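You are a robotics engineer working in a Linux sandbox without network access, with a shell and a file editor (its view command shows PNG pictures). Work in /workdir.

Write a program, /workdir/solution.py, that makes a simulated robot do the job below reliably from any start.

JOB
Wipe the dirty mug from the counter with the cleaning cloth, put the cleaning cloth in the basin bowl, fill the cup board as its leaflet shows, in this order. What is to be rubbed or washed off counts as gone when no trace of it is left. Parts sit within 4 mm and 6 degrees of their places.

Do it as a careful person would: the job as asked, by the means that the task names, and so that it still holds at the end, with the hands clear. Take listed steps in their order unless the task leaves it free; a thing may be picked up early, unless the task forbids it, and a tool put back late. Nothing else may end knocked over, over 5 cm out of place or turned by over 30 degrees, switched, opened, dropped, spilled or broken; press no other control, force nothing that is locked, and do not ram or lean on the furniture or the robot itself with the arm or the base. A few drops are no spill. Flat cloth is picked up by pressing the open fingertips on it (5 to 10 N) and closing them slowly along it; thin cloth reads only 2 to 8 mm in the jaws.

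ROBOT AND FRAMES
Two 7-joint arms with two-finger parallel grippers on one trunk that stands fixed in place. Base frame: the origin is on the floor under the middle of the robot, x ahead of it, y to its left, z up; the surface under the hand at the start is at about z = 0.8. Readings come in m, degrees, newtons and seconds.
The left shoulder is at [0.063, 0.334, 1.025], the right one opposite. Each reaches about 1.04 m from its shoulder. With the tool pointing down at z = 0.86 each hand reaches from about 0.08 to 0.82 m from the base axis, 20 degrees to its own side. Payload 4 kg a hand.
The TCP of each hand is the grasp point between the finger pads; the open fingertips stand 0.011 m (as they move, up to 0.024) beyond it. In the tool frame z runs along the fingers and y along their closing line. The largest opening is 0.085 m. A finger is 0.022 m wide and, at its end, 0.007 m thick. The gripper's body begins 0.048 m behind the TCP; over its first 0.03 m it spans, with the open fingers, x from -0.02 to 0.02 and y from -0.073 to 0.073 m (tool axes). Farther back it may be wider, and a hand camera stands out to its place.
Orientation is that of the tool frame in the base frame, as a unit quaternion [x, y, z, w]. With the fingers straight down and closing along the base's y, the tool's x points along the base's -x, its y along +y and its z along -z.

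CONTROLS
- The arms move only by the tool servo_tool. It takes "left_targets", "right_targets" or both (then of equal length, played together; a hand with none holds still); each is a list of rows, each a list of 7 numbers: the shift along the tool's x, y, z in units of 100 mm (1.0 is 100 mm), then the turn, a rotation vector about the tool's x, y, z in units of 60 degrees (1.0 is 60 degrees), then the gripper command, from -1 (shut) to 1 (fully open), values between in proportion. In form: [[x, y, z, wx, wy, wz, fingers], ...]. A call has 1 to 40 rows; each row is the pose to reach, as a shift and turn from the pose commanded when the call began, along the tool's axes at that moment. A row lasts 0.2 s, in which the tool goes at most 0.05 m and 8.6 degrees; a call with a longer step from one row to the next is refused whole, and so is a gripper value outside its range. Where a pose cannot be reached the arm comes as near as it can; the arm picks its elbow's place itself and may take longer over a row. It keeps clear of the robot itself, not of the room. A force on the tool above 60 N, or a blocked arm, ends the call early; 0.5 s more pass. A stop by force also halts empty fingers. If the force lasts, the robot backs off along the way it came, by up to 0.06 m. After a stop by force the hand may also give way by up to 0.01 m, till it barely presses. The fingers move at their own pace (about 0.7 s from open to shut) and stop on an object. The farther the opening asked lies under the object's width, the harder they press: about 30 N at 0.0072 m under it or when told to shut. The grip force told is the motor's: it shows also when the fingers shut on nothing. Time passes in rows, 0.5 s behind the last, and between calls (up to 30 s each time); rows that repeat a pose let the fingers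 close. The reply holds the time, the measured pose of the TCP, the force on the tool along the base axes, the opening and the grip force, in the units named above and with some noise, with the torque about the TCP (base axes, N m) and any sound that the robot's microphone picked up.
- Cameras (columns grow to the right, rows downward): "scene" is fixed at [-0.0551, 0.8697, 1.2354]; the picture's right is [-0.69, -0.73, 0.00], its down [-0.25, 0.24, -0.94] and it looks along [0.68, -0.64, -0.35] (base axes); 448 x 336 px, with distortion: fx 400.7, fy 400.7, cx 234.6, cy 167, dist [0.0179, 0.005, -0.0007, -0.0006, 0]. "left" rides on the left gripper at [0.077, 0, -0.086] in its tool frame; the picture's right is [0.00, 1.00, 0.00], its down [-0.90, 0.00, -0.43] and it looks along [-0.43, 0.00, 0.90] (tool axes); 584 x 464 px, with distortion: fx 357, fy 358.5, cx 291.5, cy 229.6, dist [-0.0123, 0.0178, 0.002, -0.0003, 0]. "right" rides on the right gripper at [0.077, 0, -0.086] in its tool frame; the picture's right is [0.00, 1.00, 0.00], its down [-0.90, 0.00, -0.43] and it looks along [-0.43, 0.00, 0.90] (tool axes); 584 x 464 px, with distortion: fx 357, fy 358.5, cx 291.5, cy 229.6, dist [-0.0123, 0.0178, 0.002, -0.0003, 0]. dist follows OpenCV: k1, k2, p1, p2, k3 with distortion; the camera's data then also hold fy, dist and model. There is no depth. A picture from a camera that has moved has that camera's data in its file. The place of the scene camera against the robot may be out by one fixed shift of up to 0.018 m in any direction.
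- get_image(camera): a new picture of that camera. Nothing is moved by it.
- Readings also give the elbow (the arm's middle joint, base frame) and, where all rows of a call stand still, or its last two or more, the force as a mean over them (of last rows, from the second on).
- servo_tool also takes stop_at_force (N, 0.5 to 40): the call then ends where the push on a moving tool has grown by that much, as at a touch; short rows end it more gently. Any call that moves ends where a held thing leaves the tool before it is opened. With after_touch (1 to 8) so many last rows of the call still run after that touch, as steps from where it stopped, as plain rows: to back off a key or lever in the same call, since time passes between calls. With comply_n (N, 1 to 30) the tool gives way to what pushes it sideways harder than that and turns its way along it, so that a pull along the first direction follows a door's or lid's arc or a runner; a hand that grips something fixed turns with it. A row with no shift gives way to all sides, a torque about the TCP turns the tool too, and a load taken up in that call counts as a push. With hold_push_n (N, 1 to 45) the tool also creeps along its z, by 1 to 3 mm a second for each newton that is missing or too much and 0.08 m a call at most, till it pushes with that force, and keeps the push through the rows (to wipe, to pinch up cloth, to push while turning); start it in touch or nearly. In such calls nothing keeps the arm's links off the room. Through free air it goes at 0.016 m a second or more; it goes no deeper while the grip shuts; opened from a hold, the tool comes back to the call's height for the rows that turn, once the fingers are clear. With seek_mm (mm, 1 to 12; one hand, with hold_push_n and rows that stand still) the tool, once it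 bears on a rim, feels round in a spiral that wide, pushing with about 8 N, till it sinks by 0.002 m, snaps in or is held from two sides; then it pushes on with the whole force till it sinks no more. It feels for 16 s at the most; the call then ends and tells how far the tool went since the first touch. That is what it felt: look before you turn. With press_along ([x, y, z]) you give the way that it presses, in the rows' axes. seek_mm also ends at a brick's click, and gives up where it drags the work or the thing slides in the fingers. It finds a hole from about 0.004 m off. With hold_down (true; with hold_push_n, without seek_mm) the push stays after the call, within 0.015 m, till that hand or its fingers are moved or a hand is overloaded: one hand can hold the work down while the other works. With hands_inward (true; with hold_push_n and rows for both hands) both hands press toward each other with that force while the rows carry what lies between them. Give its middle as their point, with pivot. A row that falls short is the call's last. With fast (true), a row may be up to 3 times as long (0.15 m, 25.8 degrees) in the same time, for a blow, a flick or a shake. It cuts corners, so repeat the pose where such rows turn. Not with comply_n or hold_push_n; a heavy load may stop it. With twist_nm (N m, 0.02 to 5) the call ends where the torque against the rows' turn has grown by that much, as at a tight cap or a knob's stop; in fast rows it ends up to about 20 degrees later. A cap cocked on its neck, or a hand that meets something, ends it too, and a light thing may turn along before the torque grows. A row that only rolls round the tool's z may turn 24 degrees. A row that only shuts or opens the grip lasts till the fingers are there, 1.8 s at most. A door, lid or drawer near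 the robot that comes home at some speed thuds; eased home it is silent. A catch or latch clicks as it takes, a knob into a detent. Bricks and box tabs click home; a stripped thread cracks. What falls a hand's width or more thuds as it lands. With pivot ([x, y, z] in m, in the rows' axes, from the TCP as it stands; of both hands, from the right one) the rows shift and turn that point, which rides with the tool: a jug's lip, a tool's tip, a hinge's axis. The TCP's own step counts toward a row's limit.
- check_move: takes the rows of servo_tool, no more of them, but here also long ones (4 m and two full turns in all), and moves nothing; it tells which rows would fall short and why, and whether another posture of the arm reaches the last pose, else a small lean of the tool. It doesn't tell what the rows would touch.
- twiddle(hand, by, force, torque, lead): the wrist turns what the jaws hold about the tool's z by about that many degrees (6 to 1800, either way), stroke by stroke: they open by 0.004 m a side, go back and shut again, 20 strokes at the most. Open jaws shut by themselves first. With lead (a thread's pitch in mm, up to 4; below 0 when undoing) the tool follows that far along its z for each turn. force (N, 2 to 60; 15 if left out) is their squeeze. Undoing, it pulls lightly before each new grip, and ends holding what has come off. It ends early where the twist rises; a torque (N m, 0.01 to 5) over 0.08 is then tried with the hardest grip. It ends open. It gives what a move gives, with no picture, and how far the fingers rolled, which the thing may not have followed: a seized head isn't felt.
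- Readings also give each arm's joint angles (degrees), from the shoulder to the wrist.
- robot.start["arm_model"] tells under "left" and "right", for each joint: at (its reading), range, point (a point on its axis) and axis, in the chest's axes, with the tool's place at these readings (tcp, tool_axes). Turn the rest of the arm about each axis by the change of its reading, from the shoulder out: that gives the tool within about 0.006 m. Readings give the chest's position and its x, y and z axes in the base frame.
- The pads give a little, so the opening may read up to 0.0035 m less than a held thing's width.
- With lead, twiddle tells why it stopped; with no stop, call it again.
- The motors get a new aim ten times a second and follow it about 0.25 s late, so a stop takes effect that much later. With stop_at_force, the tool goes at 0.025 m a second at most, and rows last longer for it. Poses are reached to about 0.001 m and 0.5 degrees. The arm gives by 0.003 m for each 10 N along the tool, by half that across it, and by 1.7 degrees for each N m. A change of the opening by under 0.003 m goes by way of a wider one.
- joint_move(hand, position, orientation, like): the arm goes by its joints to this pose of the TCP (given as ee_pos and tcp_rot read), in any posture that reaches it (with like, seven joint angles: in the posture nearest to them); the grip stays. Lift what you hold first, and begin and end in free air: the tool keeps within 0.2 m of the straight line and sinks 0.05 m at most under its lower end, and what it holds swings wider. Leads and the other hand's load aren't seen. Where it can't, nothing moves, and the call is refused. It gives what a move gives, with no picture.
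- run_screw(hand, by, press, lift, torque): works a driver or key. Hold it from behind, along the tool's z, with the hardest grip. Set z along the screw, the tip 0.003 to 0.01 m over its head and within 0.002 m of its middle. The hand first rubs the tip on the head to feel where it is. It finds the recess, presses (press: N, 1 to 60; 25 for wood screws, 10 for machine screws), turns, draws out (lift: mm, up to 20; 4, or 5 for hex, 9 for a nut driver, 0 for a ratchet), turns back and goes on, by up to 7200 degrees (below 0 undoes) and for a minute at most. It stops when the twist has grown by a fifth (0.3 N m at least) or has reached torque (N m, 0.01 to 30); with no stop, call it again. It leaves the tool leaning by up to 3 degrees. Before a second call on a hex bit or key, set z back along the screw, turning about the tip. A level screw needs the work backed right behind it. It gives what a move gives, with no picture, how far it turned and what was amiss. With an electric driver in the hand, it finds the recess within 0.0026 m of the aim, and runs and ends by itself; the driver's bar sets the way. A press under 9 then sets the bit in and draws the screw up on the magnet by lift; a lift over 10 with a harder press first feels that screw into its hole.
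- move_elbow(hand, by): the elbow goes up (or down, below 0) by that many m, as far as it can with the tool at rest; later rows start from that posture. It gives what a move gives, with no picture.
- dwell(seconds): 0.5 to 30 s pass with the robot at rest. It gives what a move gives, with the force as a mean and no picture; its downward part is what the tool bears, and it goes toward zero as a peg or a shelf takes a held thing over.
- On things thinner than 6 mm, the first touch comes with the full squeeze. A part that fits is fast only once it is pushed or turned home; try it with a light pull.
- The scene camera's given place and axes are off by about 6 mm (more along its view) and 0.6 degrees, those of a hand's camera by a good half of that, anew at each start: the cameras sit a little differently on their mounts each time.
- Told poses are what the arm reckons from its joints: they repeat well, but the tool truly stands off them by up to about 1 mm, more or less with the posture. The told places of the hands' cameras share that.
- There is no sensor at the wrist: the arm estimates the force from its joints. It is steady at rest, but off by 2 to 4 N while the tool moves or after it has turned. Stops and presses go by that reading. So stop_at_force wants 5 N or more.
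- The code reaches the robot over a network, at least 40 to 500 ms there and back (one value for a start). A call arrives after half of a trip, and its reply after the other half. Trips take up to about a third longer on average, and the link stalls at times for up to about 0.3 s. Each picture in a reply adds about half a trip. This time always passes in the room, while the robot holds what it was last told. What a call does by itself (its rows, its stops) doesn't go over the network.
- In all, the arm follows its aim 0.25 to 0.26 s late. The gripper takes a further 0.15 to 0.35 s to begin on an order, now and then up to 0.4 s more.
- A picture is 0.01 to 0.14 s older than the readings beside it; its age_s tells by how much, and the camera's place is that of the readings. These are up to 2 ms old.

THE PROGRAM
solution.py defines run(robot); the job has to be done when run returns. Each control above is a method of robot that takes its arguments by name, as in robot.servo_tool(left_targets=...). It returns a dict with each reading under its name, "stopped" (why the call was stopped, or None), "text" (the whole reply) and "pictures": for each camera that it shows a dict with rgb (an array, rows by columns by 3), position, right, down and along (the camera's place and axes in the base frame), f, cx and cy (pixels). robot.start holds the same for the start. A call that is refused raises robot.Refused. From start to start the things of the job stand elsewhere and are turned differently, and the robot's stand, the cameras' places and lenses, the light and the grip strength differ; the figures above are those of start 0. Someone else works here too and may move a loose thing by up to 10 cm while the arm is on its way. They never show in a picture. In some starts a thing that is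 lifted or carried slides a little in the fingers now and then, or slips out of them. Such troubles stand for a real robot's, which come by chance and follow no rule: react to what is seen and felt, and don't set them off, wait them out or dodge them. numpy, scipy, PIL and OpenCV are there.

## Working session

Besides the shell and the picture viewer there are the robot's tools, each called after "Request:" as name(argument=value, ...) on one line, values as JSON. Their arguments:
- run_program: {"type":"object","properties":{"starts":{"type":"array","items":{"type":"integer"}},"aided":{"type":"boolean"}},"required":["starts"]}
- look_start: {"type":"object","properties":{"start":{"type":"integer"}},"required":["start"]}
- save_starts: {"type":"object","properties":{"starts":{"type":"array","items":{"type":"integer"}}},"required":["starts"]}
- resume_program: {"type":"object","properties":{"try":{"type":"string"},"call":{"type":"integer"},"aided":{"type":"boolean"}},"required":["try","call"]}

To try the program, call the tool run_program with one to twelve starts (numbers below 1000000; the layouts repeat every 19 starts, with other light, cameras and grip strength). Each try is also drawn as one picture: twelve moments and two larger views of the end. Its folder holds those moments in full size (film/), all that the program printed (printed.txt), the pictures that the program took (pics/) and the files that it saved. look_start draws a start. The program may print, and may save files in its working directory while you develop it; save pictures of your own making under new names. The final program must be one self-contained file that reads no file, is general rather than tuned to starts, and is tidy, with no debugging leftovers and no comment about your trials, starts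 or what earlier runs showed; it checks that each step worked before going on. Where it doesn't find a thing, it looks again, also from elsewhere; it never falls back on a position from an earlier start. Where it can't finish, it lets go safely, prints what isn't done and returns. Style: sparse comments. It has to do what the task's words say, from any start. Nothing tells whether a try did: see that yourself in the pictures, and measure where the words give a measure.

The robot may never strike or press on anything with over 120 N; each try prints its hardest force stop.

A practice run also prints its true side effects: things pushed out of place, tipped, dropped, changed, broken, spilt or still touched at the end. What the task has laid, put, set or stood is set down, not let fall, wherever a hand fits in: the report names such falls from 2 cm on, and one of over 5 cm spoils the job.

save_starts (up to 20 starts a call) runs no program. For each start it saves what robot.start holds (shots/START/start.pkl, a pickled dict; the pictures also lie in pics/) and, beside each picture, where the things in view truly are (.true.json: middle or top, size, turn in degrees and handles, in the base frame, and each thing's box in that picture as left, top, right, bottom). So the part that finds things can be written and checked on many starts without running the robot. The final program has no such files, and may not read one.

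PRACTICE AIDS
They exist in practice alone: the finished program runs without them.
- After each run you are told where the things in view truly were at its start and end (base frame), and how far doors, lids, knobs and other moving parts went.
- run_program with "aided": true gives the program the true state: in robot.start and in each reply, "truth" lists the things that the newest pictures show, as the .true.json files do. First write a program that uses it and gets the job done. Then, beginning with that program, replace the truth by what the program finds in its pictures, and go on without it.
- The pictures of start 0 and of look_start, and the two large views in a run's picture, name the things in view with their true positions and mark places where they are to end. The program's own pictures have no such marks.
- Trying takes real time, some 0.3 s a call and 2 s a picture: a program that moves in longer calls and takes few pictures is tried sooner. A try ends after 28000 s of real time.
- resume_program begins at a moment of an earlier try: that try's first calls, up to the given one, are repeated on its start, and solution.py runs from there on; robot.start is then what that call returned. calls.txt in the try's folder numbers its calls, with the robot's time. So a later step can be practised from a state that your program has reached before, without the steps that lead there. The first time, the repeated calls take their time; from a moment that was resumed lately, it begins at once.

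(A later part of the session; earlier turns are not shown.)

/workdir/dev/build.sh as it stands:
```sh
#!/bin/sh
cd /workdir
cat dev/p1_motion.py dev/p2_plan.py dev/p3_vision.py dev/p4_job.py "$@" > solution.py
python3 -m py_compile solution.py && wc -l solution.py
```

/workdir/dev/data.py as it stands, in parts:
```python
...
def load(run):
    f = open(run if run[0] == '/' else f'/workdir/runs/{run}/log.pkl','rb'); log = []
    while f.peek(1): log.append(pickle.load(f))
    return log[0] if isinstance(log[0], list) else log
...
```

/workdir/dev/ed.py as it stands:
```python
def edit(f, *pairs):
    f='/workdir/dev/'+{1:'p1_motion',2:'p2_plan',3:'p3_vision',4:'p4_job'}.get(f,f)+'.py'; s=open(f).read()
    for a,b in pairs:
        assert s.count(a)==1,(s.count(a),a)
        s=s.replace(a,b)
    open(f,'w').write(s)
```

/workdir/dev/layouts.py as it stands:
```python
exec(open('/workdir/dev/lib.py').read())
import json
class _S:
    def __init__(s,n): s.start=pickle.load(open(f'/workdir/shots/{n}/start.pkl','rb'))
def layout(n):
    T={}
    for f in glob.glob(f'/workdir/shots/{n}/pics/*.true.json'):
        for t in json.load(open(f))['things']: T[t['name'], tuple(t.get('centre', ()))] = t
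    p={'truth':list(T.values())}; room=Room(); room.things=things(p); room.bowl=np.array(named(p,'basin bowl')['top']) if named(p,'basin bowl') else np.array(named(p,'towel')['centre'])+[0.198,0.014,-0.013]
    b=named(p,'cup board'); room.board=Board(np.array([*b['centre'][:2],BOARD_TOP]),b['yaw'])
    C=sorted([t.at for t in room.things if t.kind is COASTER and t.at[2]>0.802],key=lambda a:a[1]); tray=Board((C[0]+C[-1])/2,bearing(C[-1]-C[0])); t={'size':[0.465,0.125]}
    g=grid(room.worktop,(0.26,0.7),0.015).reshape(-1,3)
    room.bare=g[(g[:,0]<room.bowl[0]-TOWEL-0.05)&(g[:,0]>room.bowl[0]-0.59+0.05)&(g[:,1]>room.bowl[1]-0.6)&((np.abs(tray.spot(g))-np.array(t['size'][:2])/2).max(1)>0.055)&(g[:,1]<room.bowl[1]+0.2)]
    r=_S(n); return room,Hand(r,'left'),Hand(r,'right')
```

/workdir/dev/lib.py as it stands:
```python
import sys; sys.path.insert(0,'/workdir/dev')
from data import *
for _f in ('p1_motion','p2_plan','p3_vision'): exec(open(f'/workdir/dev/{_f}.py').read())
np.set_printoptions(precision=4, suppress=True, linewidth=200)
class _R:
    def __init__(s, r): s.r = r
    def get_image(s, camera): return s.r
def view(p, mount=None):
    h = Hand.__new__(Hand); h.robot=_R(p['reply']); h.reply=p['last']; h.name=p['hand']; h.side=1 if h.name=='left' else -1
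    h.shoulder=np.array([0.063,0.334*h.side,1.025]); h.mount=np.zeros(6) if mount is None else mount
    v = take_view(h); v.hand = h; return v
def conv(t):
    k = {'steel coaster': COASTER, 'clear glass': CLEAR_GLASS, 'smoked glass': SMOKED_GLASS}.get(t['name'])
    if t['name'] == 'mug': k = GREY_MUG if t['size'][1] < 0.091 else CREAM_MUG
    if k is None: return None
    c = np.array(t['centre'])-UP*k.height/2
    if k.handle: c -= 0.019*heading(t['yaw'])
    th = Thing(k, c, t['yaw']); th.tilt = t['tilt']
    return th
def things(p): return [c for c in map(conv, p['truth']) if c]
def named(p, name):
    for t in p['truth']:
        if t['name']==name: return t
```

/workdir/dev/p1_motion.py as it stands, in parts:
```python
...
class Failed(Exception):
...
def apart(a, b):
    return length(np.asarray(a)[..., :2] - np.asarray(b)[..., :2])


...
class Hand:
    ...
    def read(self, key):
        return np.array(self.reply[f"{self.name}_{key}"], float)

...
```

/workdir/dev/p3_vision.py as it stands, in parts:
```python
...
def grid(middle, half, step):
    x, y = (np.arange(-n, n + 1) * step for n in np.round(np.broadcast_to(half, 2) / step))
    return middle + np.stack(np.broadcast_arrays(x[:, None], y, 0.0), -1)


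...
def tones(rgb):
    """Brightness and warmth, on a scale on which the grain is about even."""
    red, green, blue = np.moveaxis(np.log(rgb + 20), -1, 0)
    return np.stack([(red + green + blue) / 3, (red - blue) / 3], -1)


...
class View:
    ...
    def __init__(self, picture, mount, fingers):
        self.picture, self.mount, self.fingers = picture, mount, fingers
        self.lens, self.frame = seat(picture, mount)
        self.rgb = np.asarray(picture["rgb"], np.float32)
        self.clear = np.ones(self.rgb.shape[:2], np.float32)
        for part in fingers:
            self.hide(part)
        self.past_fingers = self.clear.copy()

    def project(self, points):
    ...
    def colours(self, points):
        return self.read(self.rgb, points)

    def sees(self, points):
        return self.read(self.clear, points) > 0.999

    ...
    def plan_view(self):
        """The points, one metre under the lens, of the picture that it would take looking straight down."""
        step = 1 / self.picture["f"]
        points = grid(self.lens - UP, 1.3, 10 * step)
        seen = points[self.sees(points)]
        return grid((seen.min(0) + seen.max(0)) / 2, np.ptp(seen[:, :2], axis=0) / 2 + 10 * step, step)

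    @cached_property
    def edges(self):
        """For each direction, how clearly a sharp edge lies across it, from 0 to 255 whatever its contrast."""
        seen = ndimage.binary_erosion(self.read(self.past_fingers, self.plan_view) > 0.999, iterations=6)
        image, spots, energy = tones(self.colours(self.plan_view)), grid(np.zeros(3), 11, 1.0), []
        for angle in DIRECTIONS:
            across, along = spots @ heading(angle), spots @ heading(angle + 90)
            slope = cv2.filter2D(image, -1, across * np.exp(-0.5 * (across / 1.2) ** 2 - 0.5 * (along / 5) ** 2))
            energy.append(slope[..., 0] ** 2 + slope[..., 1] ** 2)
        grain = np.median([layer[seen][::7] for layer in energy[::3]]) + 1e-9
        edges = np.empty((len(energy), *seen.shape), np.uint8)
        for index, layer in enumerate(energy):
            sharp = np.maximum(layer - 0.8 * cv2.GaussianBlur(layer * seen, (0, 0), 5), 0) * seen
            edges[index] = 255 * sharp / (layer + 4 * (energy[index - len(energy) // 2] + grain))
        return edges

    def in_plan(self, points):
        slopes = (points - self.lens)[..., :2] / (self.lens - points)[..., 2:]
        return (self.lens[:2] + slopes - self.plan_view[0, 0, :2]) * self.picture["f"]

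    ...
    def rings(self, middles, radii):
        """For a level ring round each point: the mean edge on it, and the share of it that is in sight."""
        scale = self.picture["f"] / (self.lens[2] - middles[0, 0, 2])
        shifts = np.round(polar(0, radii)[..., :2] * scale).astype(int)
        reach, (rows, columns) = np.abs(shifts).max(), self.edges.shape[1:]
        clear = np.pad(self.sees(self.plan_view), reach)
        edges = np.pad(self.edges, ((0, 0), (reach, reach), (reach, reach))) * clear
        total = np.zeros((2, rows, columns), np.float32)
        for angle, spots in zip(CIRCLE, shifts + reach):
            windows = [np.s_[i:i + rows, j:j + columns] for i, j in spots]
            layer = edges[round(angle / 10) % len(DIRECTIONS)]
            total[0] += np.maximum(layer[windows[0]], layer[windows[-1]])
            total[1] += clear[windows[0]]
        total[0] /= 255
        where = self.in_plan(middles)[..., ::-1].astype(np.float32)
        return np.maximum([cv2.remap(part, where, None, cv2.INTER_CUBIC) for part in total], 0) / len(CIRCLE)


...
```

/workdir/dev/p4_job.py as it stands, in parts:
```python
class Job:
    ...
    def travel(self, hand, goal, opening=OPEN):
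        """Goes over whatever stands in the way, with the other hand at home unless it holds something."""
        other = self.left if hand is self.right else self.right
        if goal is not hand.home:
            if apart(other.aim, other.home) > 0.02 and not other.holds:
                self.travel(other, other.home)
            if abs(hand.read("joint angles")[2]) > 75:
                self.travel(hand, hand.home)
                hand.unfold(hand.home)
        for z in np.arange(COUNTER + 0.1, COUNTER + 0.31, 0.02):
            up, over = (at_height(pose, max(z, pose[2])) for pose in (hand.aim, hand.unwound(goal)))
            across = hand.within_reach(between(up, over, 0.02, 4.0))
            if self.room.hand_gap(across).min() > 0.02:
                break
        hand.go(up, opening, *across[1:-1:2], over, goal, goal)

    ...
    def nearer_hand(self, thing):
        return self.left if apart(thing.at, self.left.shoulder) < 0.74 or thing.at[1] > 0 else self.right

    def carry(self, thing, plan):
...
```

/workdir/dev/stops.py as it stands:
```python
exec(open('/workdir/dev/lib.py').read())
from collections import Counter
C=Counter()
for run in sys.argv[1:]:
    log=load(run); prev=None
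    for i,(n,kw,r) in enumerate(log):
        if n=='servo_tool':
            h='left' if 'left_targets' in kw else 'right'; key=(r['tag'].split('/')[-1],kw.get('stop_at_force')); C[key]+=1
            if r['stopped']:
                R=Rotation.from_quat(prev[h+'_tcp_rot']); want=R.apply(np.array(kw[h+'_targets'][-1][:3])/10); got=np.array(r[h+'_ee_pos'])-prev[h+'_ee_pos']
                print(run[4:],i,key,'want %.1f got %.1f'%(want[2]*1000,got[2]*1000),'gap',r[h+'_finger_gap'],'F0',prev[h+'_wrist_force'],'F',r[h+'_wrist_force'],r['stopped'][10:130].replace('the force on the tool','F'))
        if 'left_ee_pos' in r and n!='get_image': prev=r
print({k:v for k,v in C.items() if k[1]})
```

```bash
cd /workdir && python3 - <<'E'
exec(open('/workdir/dev/ed.py').read())
edit(3,
('''        """The points, one metre under the lens, of the picture that it would take looking straight down."""
''','''        """The picture that the camera would take looking straight down: its corner's slopes and its pixels."""
'''),
('''        return grid((seen.min(0) + seen.max(0)) / 2, np.ptp(seen[:, :2], axis=0) / 2 + 10 * step, step)
''','''        points = grid((seen.min(0) + seen.max(0)) / 2, np.ptp(seen[:, :2], axis=0) / 2 + 10 * step, step)
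        return (points[0, 0] - self.lens)[:2], self.project(points).astype(np.float32)

    def from_above(self, image):
        return cv2.remap(image, self.plan_view[1], None, cv2.INTER_LINEAR)
'''),
('self.read(self.past_fingers, self.plan_view) > 0.999','self.from_above(self.past_fingers) == 255'),
('tones(self.colours(self.plan_view))','tones(self.from_above(self.rgb))'),
('(self.lens[:2] + slopes - self.plan_view[0, 0, :2]) *','(slopes - self.plan_view[0]) *'),
('np.pad(self.sees(self.plan_view), reach)','np.pad(self.from_above(self.clear) == 255, reach)'),
('np.ones(self.rgb.shape[:2], np.float32)','np.full(self.rgb.shape[:2], 255, np.uint8)'),
('self.read(self.clear, points) > 0.999','self.read(self.clear, points) == 255'),
('slopes = (points - self.lens)[..., :2] / (self.lens - points)[..., 2:]','slopes = (points[..., :2] - self.lens[:2]) / (self.lens[2] - points[..., 2:])'),
)
edit(4,
('''        if goal is not hand.home:
''','''        if hand.holds:
            raise Failed(f"the {hand.name} hand is not free")
        if goal is not hand.home:
'''),
('''        return self.left if apart(thing.at, self.left.shoulder) < 0.74 or thing.at[1] > 0 else self.right
''','''        within_reach = apart(thing.at, self.left.shoulder) < 0.74 or thing.at[1] > 0
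        return self.left if within_reach or self.has_cloth else self.right
'''))
E
dev/build.sh dev/logger.py && (python3 dev/fake.py 2 > /tmp/fake0.txt & python3 dev/fake.py 12 > /tmp/fake6.txt; wait); cat /tmp/fake0.txt /tmp/fake6.txt | grep -E "^(===|!!!|Trouble|Giving|END|peak|Trace|  File|[A-Za-z]*Error|DBG wiping)" | cut -c1-200
```

```text
1306 solution.py
===== 2
DBG wiping cost inf
DBG wiping cost 1.9354885792774803
DBG wiping cost 1.9391645165813238
DBG wiping cost 1.9390281295432155
peak MB 289 cpu 68
END time 551 dirt 0 cloth True board 0.029 off [0.9, 1.1, 0.6, 0.1, 1.4, 1.0, 1.0, 0.5] left over ['']
===== 12
DBG wiping cost inf
DBG wiping cost 1.4184062340155457
DBG wiping cost 1.4189573341233117
DBG wiping cost 1.4184596233662554
peak MB 283 cpu 75
END time 541 dirt 0 cloth True board 0.02 off [0.9, 1.3, 0.9, 0.8, 0.8, 1.0, 0.7, 0.3] left over ['']
```

```bash
cd /workdir
cp solution.py /tmp/solution_013.py
```

```text
(no output)
```

Request:
run_program(starts=[0,3,6,16,9,14,1,21,4,7,13,37], aided=true)

```text
start 0: the program ran to its end; ended at 556 s after 247 calls; force stops 0; side effects: none; picture: runs/013_start0/film.png
truly, at the start (base frame, m): cleaning cloth middle [0.735, -0.382, 0.815], its own corners [[0.678, -0.374, 0.822], [0.762, -0.396, 0.834], [0.795, -0.313, 0.804], [0.715, -0.307, 0.813]], 41% lying open; mug middle [0.442, -0.179, 0.844], turned -88.0 degrees; basin bowl top [0.845, 0.0, 0.828], turned -90.0 degrees; cup board middle [0.613, 0.404, 0.81], turned -90.0 degrees; steel coaster middle [0.386, 0.116, 0.812], turned -1.0 degrees; mug middle [0.403, -0.045, 0.844], turned 177.0 degrees; steel coaster middle [0.387, 0.23, 0.812], turned -1.0 degrees; steel coaster middle [0.389, 0.344, 0.812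], turned -1.0 degrees; clear glass middle [0.405, -0.314, 0.843], turned 171.0 degrees; steel coaster middle [0.391, 0.458, 0.812], turned -1.0 degrees; smoked glass middle [0.529, -0.342, 0.844], turned 130.0 degrees; long tray middle [0.388, 0.287, 0.804], turned -91.0 degrees; towel middle [0.647, -0.014, 0.841], its own corners [[0.559, 0.173, 0.809], [0.519, -0.188, 0.809], [0.756, -0.195, 0.834], [0.756, 0.169, 0.832]], 45% lying open
truly, at the end (base frame, m): cleaning cloth middle [0.838, -0.086, 0.847], its own corners [[0.862, -0.078, 0.831], [0.89, -0.122, 0.888], [0.844, -0.06, 0.832], [0.791, -0.051, 0.831]], 29% lying open; mug middle [0.691, 0.319, 0.862], turned -91.0 degrees; cup board middle [0.613, 0.404, 0.81], turned -90.0 degrees; steel coaster middle [0.558, 0.337, 0.822], turned -4.0 degrees; mug middle [0.692, 0.455, 0.862], turned -91.0 degrees; steel coaster middle [0.558, 0.473, 0.822], turned 1.0 degrees; steel coaster middle [0.693, 0.337, 0.822], turned 0.0 degrees; clear glass middle [0.557, 0.472, 0.861], turned 177.0 degrees; steel coaster middle [0.693, 0.473, 0.822], turned 0.0 degrees; smoked glass middle [0.557, 0.337, 0.862], turned 134.0 degrees; hairbrush middle [0.626, 0.613, 0.82], turned -42.0 degrees; long tray middle [0.388, 0.287, 0.804], turned -91.0 degrees
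truly, parts that move: tap lever turns from 0 (shut) to 24 (open) degrees: -0 at the start, -0 to -0 on the way, -0 at the end; tap heat collar turns from -45 (shut) to 45 (open) degrees: -33 at the start, -33 to -33 on the way, -33 at the end; pop-up plug slides from 0 (shut) to 11 (open) mm: -0 at the start, -0 to -0 on the way, -0 at the end; dish soap pump slides from 0 (shut) to 14 (open) mm: -0 at the start, -0 to -0 on the way, -0 at the end; top right vanity drawer slides from 0 (shut) to 465 (open) mm: 0 at the start, 0 to 0 on the way, 0 at the end; top left vanity drawer slides from 0 (shut) to 465 (open) mm: 0 at the start, 0 to 0 on the way, 0 at the end; second left vanity drawer slides from 0 (shut) to 465 (open) mm: 0 at the start, 0 to 0 on the way, 0 at the end; second right vanity drawer slides from 0 (shut) to 465 (open) mm: 0 at the start, 0 to 0 on the way, 0 at the end
                                                                                                                                                                                                                                                                                                                                                                                                                                                                                                                                                                                                                                                                                                                                                                                                                                                                                                                                                                                                                                                                                                                                                                                                                                                                                                                                                                                                                                                                                                                                                      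                                                                                                                                                                                                                                                                                                                                                                                                                                                                                                                                                                                                                                                                                                                                                                                                                                                                                                                                                                                                                                            .

start 3: the program ran to its end; ended at 869 s after 351 calls; force stops 0; side effects: none; picture: runs/013_start3/film.png
truly, at the start (base frame, m): cleaning cloth middle [0.685, -0.332, 0.815], its own corners [[0.628, -0.324, 0.822], [0.712, -0.346, 0.834], [0.745, -0.263, 0.804], [0.665, -0.257, 0.813]], 41% lying open; mug middle [0.375, -0.209, 0.844], turned 12.0 degrees; basin bowl top [0.795, 0.05, 0.828], turned -90.0 degrees; cup board middle [0.587, 0.433, 0.81], turned 93.0 degrees; steel coaster middle [0.352, 0.225, 0.812], turned 36.0 degrees; mug middle [0.39, -0.007, 0.844], turned -128.0 degrees; steel coaster middle [0.328, 0.345, 0.812], turned 5.0 degrees; steel coaster middle [0.317, 0.458, 0.812], turned 5.0 degrees; clear glass middle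 [0.325, -0.41, 0.843], turned -85.0 degrees; steel coaster middle [0.306, 0.572, 0.812], turned 5.0 degrees; smoked glass middle [0.439, -0.417, 0.844], turned 35.0 degrees; towel middle [0.597, 0.036, 0.841], its own corners [[0.509, 0.223, 0.809], [0.469, -0.138, 0.809], [0.706, -0.145, 0.834], [0.706, 0.219, 0.832]], 45% lying open
truly, at the end (base frame, m): cleaning cloth middle [0.785, -0.03, 0.849], its own corners [[0.765, -0.082, 0.831], [0.809, -0.033, 0.831], [0.807, -0.005, 0.831], [0.74, 0.034, 0.835]], 26% lying open; mug middle [0.502, 0.516, 0.862], turned 95.0 degrees; cup board middle [0.587, 0.433, 0.81], turned 93.0 degrees; steel coaster middle [0.504, 0.498, 0.822], turned 37.0 degrees; mug middle [0.511, 0.379, 0.862], turned 95.0 degrees; steel coaster middle [0.512, 0.361, 0.822], turned 6.0 degrees; steel coaster middle [0.639, 0.504, 0.822], turned 6.0 degrees; clear glass middle [0.646, 0.369, 0.861], turned -87.0 degrees; steel coaster middle [0.646, 0.369, 0.822], turned 5.0 degrees; smoked glass middle [0.639, 0.503, 0.862], turned 29.0 degrees; hairbrush middle [0.576, 0.663, 0.82], turned -42.0 degrees; long tray middle [0.323, 0.402, 0.804], turned -84.0 degrees; top left vanity drawer middle [0.45, 0.51, 0.678], slid to 0.0 (shut 0.0, open 0.465)
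truly, parts that move: dish soap pump slides from 0 (shut) to 14 (open) mm: -0 at the start, -0 to -0 on the way, -0 at the end; top left vanity drawer slides from 0 (shut) to 465 (open) mm: 0 at the start, 0 to 0 on the way, 0 at the end; tap lever turns from 0 (shut) to 24 (open) degrees: -0 at the start, -0 to -0 on the way, -0 at the end; tap heat collar turns from -45 (shut) to 45 (open) degrees: -33 at the start, -33 to -33 on the way, -33 at the end; top right vanity drawer slides from 0 (shut) to 465 (open) mm: 0 at the start, 0 to 0 on the way, 0 at the end; pop-up plug slides from 0 (shut) to 11 (open) mm: -0 at the start, -0 to -0 on the way, -0 at the end; second right vanity drawer slides from 0 (shut) to 465 (open) mm: 0 at the start, 0 to 0 on the way, 0 at the end; second left vanity drawer slides from 0 (shut) to 465 (open) mm: 0 at the start, 0 to 0 on the way, 0 at the end
                                                                                                                                                                                                                                                                                                                                                                                                                                                                                                                                                                                                                                                                                                                                                                                                                                                                                                                                                                                                                                                                                                                                                                                                                                                                                                                                                                                                                                                                                                                                                      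                                                                                                                                                                                                                                                                                                                                                                                                                                                                                                                                                                                                                                                                                                                                                                                                                                                                                                                                                                                                                                            .

start 6: the program ran to its end; ended at 683 s after 317 calls; force stops 0; side effects: none; picture: runs/013_start6/film.png
truly, at the start (base frame, m): cleaning cloth middle [0.785, -0.482, 0.815], its own corners [[0.728, -0.474, 0.822], [0.812, -0.496, 0.834], [0.845, -0.413, 0.804], [0.765, -0.407, 0.813]], 41% lying open; mug middle [0.439, -0.354, 0.844], turned 12.0 degrees; basin bowl top [0.895, -0.1, 0.828], turned -90.0 degrees; cup board middle [0.69, 0.261, 0.81], turned -75.0 degrees; steel coaster middle [0.397, -0.002, 0.812], turned 1.0 degrees; mug middle [0.448, -0.143, 0.844], turned -175.0 degrees; steel coaster middle [0.395, 0.112, 0.812], turned 1.0 degrees; steel coaster middle [0.392, 0.226, 0.812], turned 1.0 degrees; clear glass middle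 [0.454, -0.48, 0.843], turned -47.0 degrees; steel coaster middle [0.376, 0.35, 0.812], turned 108.0 degrees; smoked glass middle [0.579, -0.412, 0.844], turned -72.0 degrees; long tray middle [0.393, 0.169, 0.804], turned -89.0 degrees; towel middle [0.697, -0.114, 0.841], its own corners [[0.609, 0.073, 0.809], [0.569, -0.288, 0.809], [0.806, -0.295, 0.834], [0.806, 0.069, 0.832]], 45% lying open
truly, at the end (base frame, m): cleaning cloth middle [0.898, -0.204, 0.85], its own corners [[0.833, -0.245, 0.831], [0.94, -0.216, 0.89], [0.947, -0.204, 0.831], [0.85, -0.197, 0.842]], 29% lying open; mug middle [0.789, 0.22, 0.862], turned -73.0 degrees; basin bowl top [0.895, -0.1, 0.828], turned -90.0 degrees; cup board middle [0.69, 0.283, 0.81], turned -75.0 degrees; steel coaster middle [0.619, 0.333, 0.822], turned 0.0 degrees; mug middle [0.752, 0.349, 0.862], turned -78.0 degrees; steel coaster middle [0.748, 0.368, 0.822], turned 1.0 degrees; clear glass middle [0.616, 0.333, 0.861], turned -47.0 degrees; steel coaster middle [0.784, 0.238, 0.822], turned 159.0 degrees; smoked glass middle [0.652, 0.202, 0.862], turned -71.0 degrees; hairbrush middle [0.676, 0.513, 0.82], turned -42.0 degrees
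truly, parts that move: tap lever turns from 0 (shut) to 24 (open) degrees: -0 at the start, -0 to -0 on the way, -0 at the end; pop-up plug slides from 0 (shut) to 11 (open) mm: -0 at the start, -0 to -0 on the way, -0 at the end; tap heat collar turns from -45 (shut) to 45 (open) degrees: -33 at the start, -33 to -33 on the way, -33 at the end; dish soap pump slides from 0 (shut) to 14 (open) mm: -0 at the start, -0 to -0 on the way, -0 at the end; top right vanity drawer slides from 0 (shut) to 465 (open) mm: 0 at the start, 0 to 0 on the way, 0 at the end; hand wash pump slides from 0 (shut) to 14 (open) mm: -0 at the start, -0 to -0 on the way, -0 at the end; top left vanity drawer slides from 0 (shut) to 465 (open) mm: 0 at the start, 0 to 0 on the way, 0 at the end; second right vanity drawer slides from 0 (shut) to 465 (open) mm: 0 at the start, 0 to 0 on the way, 0 at the end
                                                                                                                                                                                                                                                                                                                                                                                                                                                                                                                                                                                                                                                                                                                                                                                                                                                                                                                                                                                                                                                                                                                                                                                                                                                                                                                                                                                                                                                                                                                                                              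                                                                                                                                                                                                                                                                                                                                                                                                                                                                                                                                                                                                                                                                                                                                                                                                                                                                                                                                                                                                                                    .

start 16: the program ran to its end; ended at 799 s after 323 calls; force stops 0; side effects: none; picture: runs/013_start16/film.png
truly, at the start (base frame, m): cleaning cloth middle [0.785, -0.382, 0.815], its own corners [[0.728, -0.374, 0.822], [0.812, -0.396, 0.834], [0.845, -0.313, 0.804], [0.765, -0.307, 0.813]], 41% lying open; mug middle [0.352, -0.321, 0.844], turned 107.0 degrees; basin bowl top [0.895, 0.0, 0.828], turned -90.0 degrees; cup board middle [0.701, 0.37, 0.81], turned -83.0 degrees; steel coaster middle [0.414, 0.12, 0.812], turned -5.0 degrees; mug middle [0.48, -0.046, 0.844], turned -97.0 degrees; steel coaster middle [0.424, 0.233, 0.812], turned -5.0 degrees; steel coaster middle [0.434, 0.347, 0.812], turned -5.0 degrees; clear glass middle [0.56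, -0.449, 0.843], turned 137.0 degrees; steel coaster middle [0.444, 0.46, 0.812], turned -5.0 degrees; smoked glass middle [0.579, -0.288, 0.844], turned -178.0 degrees; towel middle [0.697, -0.014, 0.841], its own corners [[0.609, 0.173, 0.809], [0.569, -0.188, 0.809], [0.806, -0.195, 0.834], [0.806, 0.169, 0.832]], 45% lying open; long tray middle [0.429, 0.29, 0.804], turned -95.0 degrees
truly, at the end (base frame, m): cleaning cloth middle [0.893, -0.083, 0.848], its own corners [[0.903, -0.115, 0.831], [0.932, -0.164, 0.838], [0.997, -0.106, 0.833], [0.869, -0.031, 0.831]], 27% lying open; mug middle [0.79, 0.319, 0.862], turned -84.0 degrees; basin bowl top [0.895, 0.0, 0.828], turned -90.0 degrees; cup board middle [0.702, 0.396, 0.81], turned -83.0 degrees; steel coaster middle [0.64, 0.456, 0.822], turned -5.0 degrees; mug middle [0.774, 0.454, 0.862], turned -87.0 degrees; steel coaster middle [0.655, 0.323, 0.822], turned -4.0 degrees; steel coaster middle [0.774, 0.472, 0.822], turned -6.0 degrees; clear glass middle [0.638, 0.456, 0.861], turned 134.0 degrees; steel coaster middle [0.789, 0.337, 0.822], turned -6.0 degrees; smoked glass middle [0.655, 0.321, 0.862], turned -175.0 degrees; hairbrush middle [0.676, 0.613, 0.82], turned -42.0 degrees; long tray middle [0.429, 0.29, 0.804], turned -95.0 degrees
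truly, parts that move: tap lever turns from 0 (shut) to 24 (open) degrees: -0 at the start, -0 to -0 on the way, -0 at the end; pop-up plug slides from 0 (shut) to 11 (open) mm: -0 at the start, -0 to -0 on the way, -0 at the end; dish soap pump slides from 0 (shut) to 14 (open) mm: -0 at the start, -0 to -0 on the way, -0 at the end; top right vanity drawer slides from 0 (shut) to 465 (open) mm: 0 at the start, 0 to 0 on the way, 0 at the end; top left vanity drawer slides from 0 (shut) to 465 (open) mm: 0 at the start, 0 to 0 on the way, 0 at the end; tap heat collar turns from -45 (shut) to 45 (open) degrees: -33 at the start, -33 to -33 on the way, -33 at the end; second right vanity drawer slides from 0 (shut) to 465 (open) mm: 0 at the start, 0 to 0 on the way, 0 at the end; hand wash pump slides from 0 (shut) to 14 (open) mm: -0 at the start, -0 to -0 on the way, -0 at the end
                                                                                                                                                                                                                                                                                                                                                                                                                                                                                                                                                                                                                                                                                                                                                                                                                                                                                                                                                                                                                                                                                                                                                                                                                                                                                                                                                                                                                                                                                                                                                              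                                                                                                                                                                                                                                                                                                                                                                                                                                                                                                                                                                                                                                                                                                                                                                                                                                                                                                                                                                                                                                    .

start 9: the program ran to its end; ended at 954 s after 433 calls; force stops 0; side effects: none; picture: runs/013_start9/film.png
truly, at the start (base frame, m): cleaning cloth middle [0.785, -0.482, 0.815], its own corners [[0.728, -0.474, 0.822], [0.812, -0.496, 0.834], [0.845, -0.413, 0.804], [0.765, -0.407, 0.813]], 41% lying open; mug middle [0.408, -0.304, 0.844], turned 83.0 degrees; basin bowl top [0.895, -0.1, 0.828], turned -90.0 degrees; cup board middle [0.711, 0.274, 0.81], turned -91.0 degrees; steel coaster middle [0.468, 0.029, 0.812], turned -3.0 degrees; mug middle [0.472, -0.146, 0.844], turned -89.0 degrees; steel coaster middle [0.474, 0.143, 0.812], turned -3.0 degrees; steel coaster middle [0.481, 0.257, 0.812], turned -3.0 degrees; clear glass middle [0.454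, -0.485, 0.843], turned -26.0 degrees; steel coaster middle [0.487, 0.37, 0.812], turned -3.0 degrees; smoked glass middle [0.573, -0.496, 0.844], turned -172.0 degrees; towel middle [0.697, -0.114, 0.841], its own corners [[0.609, 0.073, 0.809], [0.569, -0.288, 0.809], [0.806, -0.295, 0.834], [0.806, 0.069, 0.832]], 45% lying open; long tray middle [0.477, 0.2, 0.804], turned -93.0 degrees
truly, at the end (base frame, m): cleaning cloth middle [0.9, -0.202, 0.847], its own corners [[0.918, -0.213, 0.831], [0.942, -0.238, 0.884], [1.004, -0.18, 0.834], [0.866, -0.132, 0.831]], 30% lying open; mug middle [0.784, 0.222, 0.862], turned -92.0 degrees; cup board middle [0.707, 0.309, 0.81], turned -92.0 degrees; steel coaster middle [0.648, 0.244, 0.822], turned -5.0 degrees; mug middle [0.787, 0.355, 0.862], turned -93.0 degrees; steel coaster middle [0.653, 0.379, 0.822], turned -4.0 degrees; steel coaster middle [0.784, 0.24, 0.822], turned -3.0 degrees; clear glass middle [0.653, 0.38, 0.861], turned -23.0 degrees; steel coaster middle [0.788, 0.375, 0.822], turned -4.0 degrees; smoked glass middle [0.649, 0.243, 0.862], turned -167.0 degrees; hairbrush middle [0.676, 0.513, 0.82], turned -42.0 degrees
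truly, parts that move: tap lever turns from 0 (shut) to 24 (open) degrees: -0 at the start, -0 to -0 on the way, -0 at the end; pop-up plug slides from 0 (shut) to 11 (open) mm: -0 at the start, -0 to -0 on the way, -0 at the end; tap heat collar turns from -45 (shut) to 45 (open) degrees: -33 at the start, -33 to -33 on the way, -33 at the end; top left vanity drawer slides from 0 (shut) to 465 (open) mm: 0 at the start, 0 to 0 on the way, 0 at the end; second left vanity drawer slides from 0 (shut) to 465 (open) mm: 0 at the start, 0 to 0 on the way, 0 at the end; third left vanity drawer slides from 0 (shut) to 465 (open) mm: 0 at the start, 0 to 0 on the way, 0 at the end
                                                                                                                                                                                                                                                                                                                                                                                                                                                                                                                                                                                                                                                                                                                                                                                                                                                                                                                                                                                                                                                                                                                                                                                                                                                                                                                                                                                                                                                                                                                                                                                                                                                                                                                                                                                  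                                                                                                                                                                                                                                                                                                                                                                                                                                                                                                                                                                                                                                                                                                                                                                                                                .

start 14: the program ran to its end; ended at 667 s after 318 calls; force stops 0; side effects: none; picture: runs/013_start14/film.png
truly, at the start (base frame, m): cleaning cloth middle [0.735, -0.382, 0.815], its own corners [[0.678, -0.374, 0.822], [0.762, -0.396, 0.834], [0.796, -0.313, 0.804], [0.715, -0.307, 0.813]], 41% lying open; mug middle [0.347, -0.206, 0.844], turned -172.0 degrees; basin bowl top [0.845, 0.0, 0.828], turned -90.0 degrees; cup board middle [0.682, 0.381, 0.81], turned -87.0 degrees; steel coaster middle [0.468, -0.017, 0.808], turned 172.0 degrees; mug middle [0.306, -0.03, 0.844], turned -137.0 degrees; steel coaster middle [0.436, 0.201, 0.812], turned -142.0 degrees; steel coaster middle [0.432, 0.416, 0.812], turned -1.0 degrees; clear glass middle [0.341, -0.379, 0.843], turned 141.0 degrees; steel coaster middle [0.433, 0.53, 0.812], turned -1.0 degrees; smoked glass middle [0.513, -0.289, 0.844], turned -87.0 degrees; towel middle [0.647, -0.014, 0.841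], its own corners [[0.559, 0.173, 0.809], [0.519, -0.188, 0.809], [0.756, -0.195, 0.834], [0.756, 0.169, 0.832]], 45% lying open
truly, at the end (base frame, m): cleaning cloth middle [0.841, -0.092, 0.846], its own corners [[0.854, -0.114, 0.832], [0.893, -0.119, 0.875], [0.897, -0.084, 0.83], [0.8, -0.048, 0.832]], 30% lying open; mug middle [0.762, 0.323, 0.862], turned -88.0 degrees; cup board middle [0.682, 0.406, 0.81], turned -88.0 degrees; steel coaster middle [0.622, 0.47, 0.822], turned 173.0 degrees; mug middle [0.757, 0.459, 0.862], turned -87.0 degrees; steel coaster middle [0.628, 0.337, 0.822], turned -143.0 degrees; steel coaster middle [0.757, 0.477, 0.822], turned -1.0 degrees; clear glass middle [0.625, 0.474, 0.861], turned 124.0 degrees; steel coaster middle [0.764, 0.341, 0.822], turned -2.0 degrees; smoked glass middle [0.627, 0.336, 0.862], turned -88.0 degrees; hairbrush middle [0.626, 0.613, 0.82], turned -42.0 degrees; long tray middle [0.431, 0.359, 0.804], turned -91.0 degrees
truly, parts that move: tap lever turns from 0 (shut) to 24 (open) degrees: -0 at the start, -0 to -0 on the way, -0 at the end; tap heat collar turns from -45 (shut) to 45 (open) degrees: -33 at the start, -33 to -33 on the way, -33 at the end; top right vanity drawer slides from 0 (shut) to 465 (open) mm: 0 at the start, 0 to 0 on the way, 0 at the end; top left vanity drawer slides from 0 (shut) to 465 (open) mm: 0 at the start, 0 to 0 on the way, 0 at the end; pop-up plug slides from 0 (shut) to 11 (open) mm: -0 at the start, -0 to -0 on the way, -0 at the end; second left vanity drawer slides from 0 (shut) to 465 (open) mm: 0 at the start, 0 to 0 on the way, 0 at the end; third left vanity drawer slides from 0 (shut) to 465 (open) mm: 0 at the start, 0 to 0 on the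 way, 0 at the end
                                                                                                                                                                                                                                                                                                                                                                                                                                                                                                                                                                                                                                                                                                                                                                                                                                                                                                                                                                                                                                                                                                                                                                                                                                                                                                                                                                                                                                                                                                                                                                                                                                                                                                                                                                                                                                                                                                                                                                                                                                                                                                                                                                                                                                                                                                                                                                                                                                                                             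                                                                                                                     .

start 1: the program ran to its end; ended at 669 s after 304 calls; force stops 0; side effects: none; picture: runs/013_start1/film.png
truly, at the start (base frame, m): cleaning cloth middle [0.835, -0.382, 0.815], its own corners [[0.778, -0.374, 0.822], [0.862, -0.396, 0.834], [0.896, -0.313, 0.804], [0.815, -0.307, 0.813]], 41% lying open; mug middle [0.451, -0.193, 0.844], turned -113.0 degrees; basin bowl top [0.945, 0.0, 0.828], turned -90.0 degrees; cup board middle [0.756, 0.372, 0.81], turned -86.0 degrees; steel coaster middle [0.461, 0.173, 0.812], turned -6.0 degrees; mug middle [0.464, -0.024, 0.844], turned -102.0 degrees; steel coaster middle [0.472, 0.286, 0.812], turned -6.0 degrees; steel coaster middle [0.484, 0.399, 0.812], turned -6.0 degrees; clear glass middle [0.569, -0.436, 0.843], turned 90.0 degrees; steel coaster middle [0.495, 0.513, 0.812], turned -6.0 degrees; smoked glass middle [0.619, -0.319, 0.844], turned 9.0 degrees
truly, at the end (base frame, m): cleaning cloth middle [0.956, -0.092, 0.848], its own corners [[0.998, -0.083, 0.831], [0.95, -0.109, 0.871], [1.042, -0.044, 0.832], [0.937, -0.073, 0.837]], 28% lying open; mug middle [0.81, 0.321, 0.862], turned -85.0 degrees; cup board middle [0.725, 0.401, 0.81], turned -86.0 degrees; steel coaster middle [0.665, 0.464, 0.822], turned -6.0 degrees; mug middle [0.8, 0.457, 0.862], turned -84.0 degrees; steel coaster middle [0.674, 0.329, 0.822], turned -7.0 degrees; steel coaster middle [0.799, 0.475, 0.822], turned -6.0 degrees; clear glass middle [0.663, 0.465, 0.861], turned 81.0 degrees; steel coaster middle [0.809, 0.34, 0.822], turned -7.0 degrees; smoked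 glass middle [0.673, 0.329, 0.862], turned 15.0 degrees; long tray middle [0.478, 0.343, 0.804], turned -96.0 degrees; hairbrush middle [0.726, 0.613, 0.82], turned -42.0 degrees
truly, parts that move: top left vanity drawer slides from 0 (shut) to 465 (open) mm: 0 at the start, 0 to 0 on the way, 0 at the end; second left vanity drawer slides from 0 (shut) to 465 (open) mm: 0 at the start, 0 to 0 on the way, 0 at the end; tap lever turns from 0 (shut) to 24 (open) degrees: -0 at the start, -0 to -0 on the way, -0 at the end; tap heat collar turns from -45 (shut) to 45 (open) degrees: -33 at the start, -33 to -33 on the way, -33 at the end; pop-up plug slides from 0 (shut) to 11 (open) mm: -0 at the start, -0 to -0 on the way, -0 at the end; third left vanity drawer slides from 0 (shut) to 465 (open) mm: 0 at the start, 0 to 0 on the way, 0 at the end
                                                                                                                                                                                                                                                                                                                                                                                                                                                                                                                                                                                                                                                                                                                                                                                                                                                                                                                                                                                                                                                                                                                                                                                                                                                                                                                                                                                                                                                                                                                                                                                              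                                                                                                                                                                                                                                                                                                                                                                                                                                                                                                                                                                                                                                                                                                                                                                                                                                                                                                                                                                                                    .

start 21: the program ran to its end; ended at 1142 s after 425 calls; force stops 0; side effects: none; picture: runs/013_start21/film.png
truly, at the start (base frame, m): cleaning cloth middle [0.735, -0.482, 0.815], its own corners [[0.678, -0.474, 0.822], [0.762, -0.496, 0.834], [0.796, -0.413, 0.804], [0.715, -0.407, 0.813]], 41% lying open; mug middle [0.338, -0.308, 0.844], turned -88.0 degrees; basin bowl top [0.845, -0.1, 0.828], turned -90.0 degrees; cup board middle [0.65, 0.279, 0.81], turned -87.0 degrees; steel coaster middle [0.359, 0.014, 0.812], turned 0.0 degrees; mug middle [0.372, -0.139, 0.844], turned -11.0 degrees; steel coaster middle [0.36, 0.128, 0.812], turned 0.0 degrees; steel coaster middle [0.36, 0.242, 0.812], turned 0.0 degrees; clear glass middle [0.405, -0.474, 0.843], turned 64.0 degrees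; steel coaster middle [0.36, 0.356, 0.812], turned 0.0 degrees; smoked glass middle [0.484, -0.342, 0.844], turned -103.0 degrees; towel middle [0.647, -0.114, 0.841], its own corners [[0.559, 0.073, 0.809], [0.519, -0.288, 0.809], [0.756, -0.295, 0.834], [0.756, 0.069, 0.832]], 45% lying open; long tray middle [0.36, 0.185, 0.804], turned -90.0 degrees; pop-up plug middle [0.89, -0.1, 0.839], slid to -0.0 (shut 0.0, open 0.011)
truly, at the end (base frame, m): cleaning cloth middle [0.844, -0.195, 0.845], its own corners [[0.865, -0.213, 0.83], [0.892, -0.203, 0.874], [0.956, -0.179, 0.834], [0.808, -0.149, 0.831]], 32% lying open; mug middle [0.735, 0.22, 0.862], turned -88.0 degrees; basin bowl top [0.845, -0.1, 0.828], turned -90.0 degrees; cup board middle [0.65, 0.301, 0.81], turned -87.0 degrees; steel coaster middle [0.591, 0.367, 0.822], turned 0.0 degrees; mug middle [0.726, 0.356, 0.862], turned -88.0 degrees; steel coaster middle [0.599, 0.231, 0.822], turned 1.0 degrees; steel coaster middle [0.726, 0.373, 0.822], turned -1.0 degrees; clear glass middle [0.592, 0.366, 0.861], turned 66.0 degrees; steel coaster middle [0.734, 0.238, 0.822], turned 31.0 degrees; smoked glass middle [0.596, 0.233, 0.862], turned -100.0 degrees; hairbrush middle [0.626, 0.513, 0.82], turned -42.0 degrees
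truly, parts that move: pop-up plug slides from 0 (shut) to 11 (open) mm: -0 at the start, -0 to -0 on the way, -0 at the end; tap lever turns from 0 (shut) to 24 (open) degrees: -0 at the start, -0 to -0 on the way, -0 at the end; tap heat collar turns from -45 (shut) to 45 (open) degrees: -33 at the start, -33 to -33 on the way, -33 at the end; dish soap pump slides from 0 (shut) to 14 (open) mm: -0 at the start, -0 to -0 on the way, -0 at the end; hand wash pump slides from 0 (shut) to 14 (open) mm: -0 at the start, -0 to -0 on the way, -0 at the end
                                                                                                                                                                                                                                                                                                                                                                                                                                                                                                                                                                                                                                                                                                                                                                                                                                                                                                                                                                                                                                                                                                                                                                                                                                                                                                                                                                                                                                                                                                                                                                                                                                                                                                                                                                                                                                                                                                                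                                                                                                                                                                                                                                                                                                                                                                                                                                                                                                                                                                                                                                                                                  .

start 4: the program ran to its end; ended at 930 s after 422 calls; force stops 0; side effects: none; picture: runs/013_start4/film.png
truly, at the start (base frame, m): cleaning cloth middle [0.785, -0.482, 0.815], its own corners [[0.728, -0.474, 0.822], [0.812, -0.496, 0.834], [0.845, -0.413, 0.804], [0.765, -0.407, 0.813]], 41% lying open; mug middle [0.503, -0.315, 0.844], turned -96.0 degrees; basin bowl top [0.895, -0.1, 0.828], turned -90.0 degrees; cup board middle [0.72, 0.269, 0.81], turned -87.0 degrees; steel coaster middle [0.398, 0.042, 0.812], turned -1.0 degrees; mug middle [0.477, -0.145, 0.844], turned -114.0 degrees; steel coaster middle [0.4, 0.156, 0.812], turned -1.0 degrees; steel coaster middle [0.402, 0.27, 0.812], turned -1.0 degrees; clear glass middle [0.364, -0.584, 0.843], turned 132.0 degrees; steel coaster middle [0.401, 0.397, 0.812], turned -107.0 degrees; smoked glass middle [0.579, -0.476, 0.844], turned 67.0 degrees; long tray middle [0.401, 0.214, 0.804], turned -91.0 degrees; towel middle [0.697, -0.114, 0.841], its own corners [[0.609, 0.073, 0.809], [0.569, -0.288, 0.809], [0.806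, -0.295, 0.834], [0.806, 0.069, 0.832]], 45% lying open
truly, at the end (base frame, m): cleaning cloth middle [0.92, -0.186, 0.848], its own corners [[0.882, -0.227, 0.833], [0.924, -0.286, 0.831], [0.906, -0.136, 0.831], [0.867, -0.185, 0.831]], 30% lying open; mug middle [0.784, 0.224, 0.858], turned -85.0 degrees; basin bowl top [0.895, -0.1, 0.828], turned -90.0 degrees; cup board middle [0.7, 0.304, 0.81], turned -87.0 degrees; steel coaster middle [0.64, 0.371, 0.822], turned -3.0 degrees; mug middle [0.777, 0.357, 0.862], turned -88.0 degrees; steel coaster middle [0.576, 0.153, 0.82], turned -76.0 degrees; steel coaster middle [0.776, 0.376, 0.822], turned 1.0 degrees; clear glass middle [0.641, 0.369, 0.861], turned 139.0 degrees; steel coaster middle [0.648, 0.235, 0.822], turned -97.0 degrees; smoked glass middle [0.647, 0.234, 0.862], turned 69.0 degrees; hairbrush middle [0.676, 0.513, 0.82], turned -42.0 degrees
truly, parts that move: tap lever turns from 0 (shut) to 24 (open) degrees: -0 at the start, -0 to -0 on the way, -0 at the end; pop-up plug slides from 0 (shut) to 11 (open) mm: -0 at the start, -0 to -0 on the way, -0 at the end; tap heat collar turns from -45 (shut) to 45 (open) degrees: -33 at the start, -33 to -33 on the way, -33 at the end; dish soap pump slides from 0 (shut) to 14 (open) mm: -0 at the start, -0 to -0 on the way, -0 at the end; top right vanity drawer slides from 0 (shut) to 465 (open) mm: 0 at the start, 0 to 0 on the way, 0 at the end; top left vanity drawer slides from 0 (shut) to 465 (open) mm: 0 at the start, 0 to 0 on the way, 0 at the end; second right vanity drawer slides from 0 (shut) to 465 (open) mm: 0 at the start, 0 to 0 on the way, 0 at the end; hand wash pump slides from 0 (shut) to 14 (open) mm: -0 at the start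, -0 to -0 on the way, -0 at the end
                                                                                                                                                                                                                                                                                                                                                                                                                                                                                                                                                                                                                                                                                                                                                                                                                                                                                                                                                                                                                                                                                                                                                                                                                                                                                                                                                                                                                                                                                                                                                                                                                                                                                                                                                                                                                                                                                                                                                                                                                                                                                                                                                                                                                                                                                                                                                                                                                                                           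                                                                                                                                       .

start 7: the program ran to its end; ended at 407 s after 197 calls; force stops 12, the hardest at 75 N; side effects: basin is still touched; picture: runs/013_start7/film.png
truly, at the start (base frame, m): cleaning cloth middle [0.785, -0.332, 0.815], its own corners [[0.728, -0.324, 0.822], [0.812, -0.346, 0.834], [0.845, -0.263, 0.804], [0.765, -0.257, 0.813]], 41% lying open; mug middle [0.425, -0.17, 0.844], turned -179.0 degrees; basin bowl top [0.895, 0.05, 0.828], turned -90.0 degrees; cup board middle [0.72, 0.417, 0.81], turned -84.0 degrees; steel coaster middle [0.431, 0.124, 0.812], turned -6.0 degrees; mug middle [0.414, -0.022, 0.844], turned -169.0 degrees; steel coaster middle [0.443, 0.238, 0.812], turned -6.0 degrees; steel coaster middle [0.454, 0.351, 0.812], turned -6.0 degrees; clear glass middle [0.414, -0.361, 0.843], turned -162.0 degrees; steel coaster middle [0.466, 0.464, 0.812], turned -6.0 degrees; smoked glass middle [0.521, -0.278, 0.844], turned -6.0 degrees; long tray middle [0.449, 0.294, 0.804], turned -96.0 degrees
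truly, at the end (base frame, m): cleaning cloth middle [0.902, -0.018, 0.849], its own corners [[0.892, -0.034, 0.83], [0.916, -0.049, 0.882], [0.923, -0.058, 0.86], [0.867, 0.023, 0.83]], 23% lying open; mug middle [0.508, -0.132, 0.844], turned 49.0 degrees; basin bowl top [0.895, 0.05, 0.828], turned -90.0 degrees; cup board middle [0.72, 0.417, 0.81], turned -84.0 degrees; steel coaster middle [0.431, 0.124, 0.812], turned -6.0 degrees; mug middle [0.414, -0.022, 0.844], turned -169.0 degrees; steel coaster middle [0.443, 0.238, 0.812], turned -6.0 degrees; steel coaster middle [0.454, 0.351, 0.812], turned -6.0 degrees; clear glass middle [0.414, -0.361, 0.843], turned -162.0 degrees; steel coaster middle [0.466, 0.464, 0.812], turned -6.0 degrees; smoked glass middle [0.521, -0.278, 0.844], turned -6.0 degrees; towel middle [0.698, 0.031, 0.841], its own corners [[0.611, 0.222, 0.809], [0.567, -0.138, 0.809], [0.819, -0.144, 0.834], [0.802, 0.218, 0.832]], 46% lying open; pop-up plug middle [0.94, 0.05, 0.839], slid to -0.0 (shut 0.0, open 0.011); top right vanity drawer middle [0.55, -0.404, 0.678], slid to 0.0 (shut 0.0, open 0.465); hairbrush middle [0.676, 0.663, 0.82], turned -42.0 degrees; dish soap bottle middle [0.941, -0.562, 0.874], turned -152.0 degrees
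truly, parts that move: dish soap pump slides from 0 (shut) to 14 (open) mm: -0 at the start, -0 to -0 on the way, -0 at the end; top right vanity drawer slides from 0 (shut) to 465 (open) mm: 0 at the start, 0 to 0 on the way, 0 at the end; top left vanity drawer slides from 0 (shut) to 465 (open) mm: 0 at the start, 0 to 0 on the way, 0 at the end; pop-up plug slides from 0 (shut) to 11 (open) mm: -0 at the start, -0 to -0 on the way, -0 at the end; tap lever turns from 0 (shut) to 24 (open) degrees: -0 at the start, -0 to -0 on the way, -0 at the end; tap heat collar turns from -45 (shut) to 45 (open) degrees: -33 at the start, -33 to -33 on the way, -33 at the end; second right vanity drawer slides from 0 (shut) to 465 (open) mm: 0 at the start, 0 to 0 on the way, 0 at the end
                                                                                                                                                                                                                                                                                                                                                                                                                                                                                                                                                                                                                                                                                                                                                                                                                                                                                                                                                                                                                                                                                                                                                                                                                                                                                                                                                                                                                                                                                                                                                                                                                                                                        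                                                                                                                                                                                                                                                                                                                                                                                                                                                                                                                                                                                                                                                                                                                                                                                                                                                                                                                          .

start 13: the program ran to its end; ended at 652 s after 280 calls; force stops 0; side effects: none; picture: runs/013_start13/film.png
truly, at the start (base frame, m): cleaning cloth middle [0.785, -0.332, 0.815], its own corners [[0.728, -0.324, 0.822], [0.812, -0.346, 0.834], [0.845, -0.263, 0.804], [0.765, -0.257, 0.813]], 41% lying open; mug middle [0.49, -0.169, 0.844], turned -99.0 degrees; basin bowl top [0.895, 0.05, 0.828], turned -90.0 degrees; cup board middle [0.699, 0.442, 0.81], turned -93.0 degrees; steel coaster middle [0.423, 0.189, 0.812], turned 70.0 degrees; mug middle [0.407, 0.028, 0.844], turned 164.0 degrees; steel coaster middle [0.431, 0.307, 0.812], turned 179.0 degrees; steel coaster middle [0.442, 0.428, 0.812], turned -3.0 degrees; clear glass middle [0.381, -0.323, 0.843], turned 47.0 degrees; steel coaster middle [0.448, 0.542, 0.812], turned -3.0 degrees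; smoked glass middle [0.539, -0.342, 0.844], turned 24.0 degrees; long tray middle [0.439, 0.371, 0.804], turned -93.0 degrees; towel middle [0.697, 0.036, 0.841], its own corners [[0.609, 0.223, 0.809], [0.569, -0.138, 0.809], [0.806, -0.145, 0.834], [0.806, 0.219, 0.832]], 45% lying open
truly, at the end (base frame, m): cleaning cloth middle [0.903, -0.054, 0.846], its own corners [[0.867, -0.104, 0.832], [0.89, -0.115, 0.833], [1.009, -0.085, 0.835], [0.867, -0.012, 0.831]], 34% lying open; mug middle [0.758, 0.372, 0.862], turned -93.0 degrees; basin bowl top [0.895, 0.05, 0.828], turned -90.0 degrees; cup board middle [0.684, 0.462, 0.81], turned -93.0 degrees; steel coaster middle [0.625, 0.397, 0.822], turned 71.0 degrees; mug middle [0.764, 0.507, 0.862], turned -93.0 degrees; steel coaster middle [0.63, 0.533, 0.822], turned 179.0 degrees; steel coaster middle [0.759, 0.389, 0.822], turned -3.0 degrees; clear glass middle [0.632, 0.532, 0.861], turned 35.0 degrees; steel coaster middle [0.766, 0.526, 0.822], turned -3.0 degrees; smoked glass middle [0.625, 0.397, 0.862], turned 26.0 degrees; long tray middle [0.439, 0.371, 0.804], turned -93.0 degrees; hairbrush middle [0.676, 0.663, 0.82], turned -42.0 degrees
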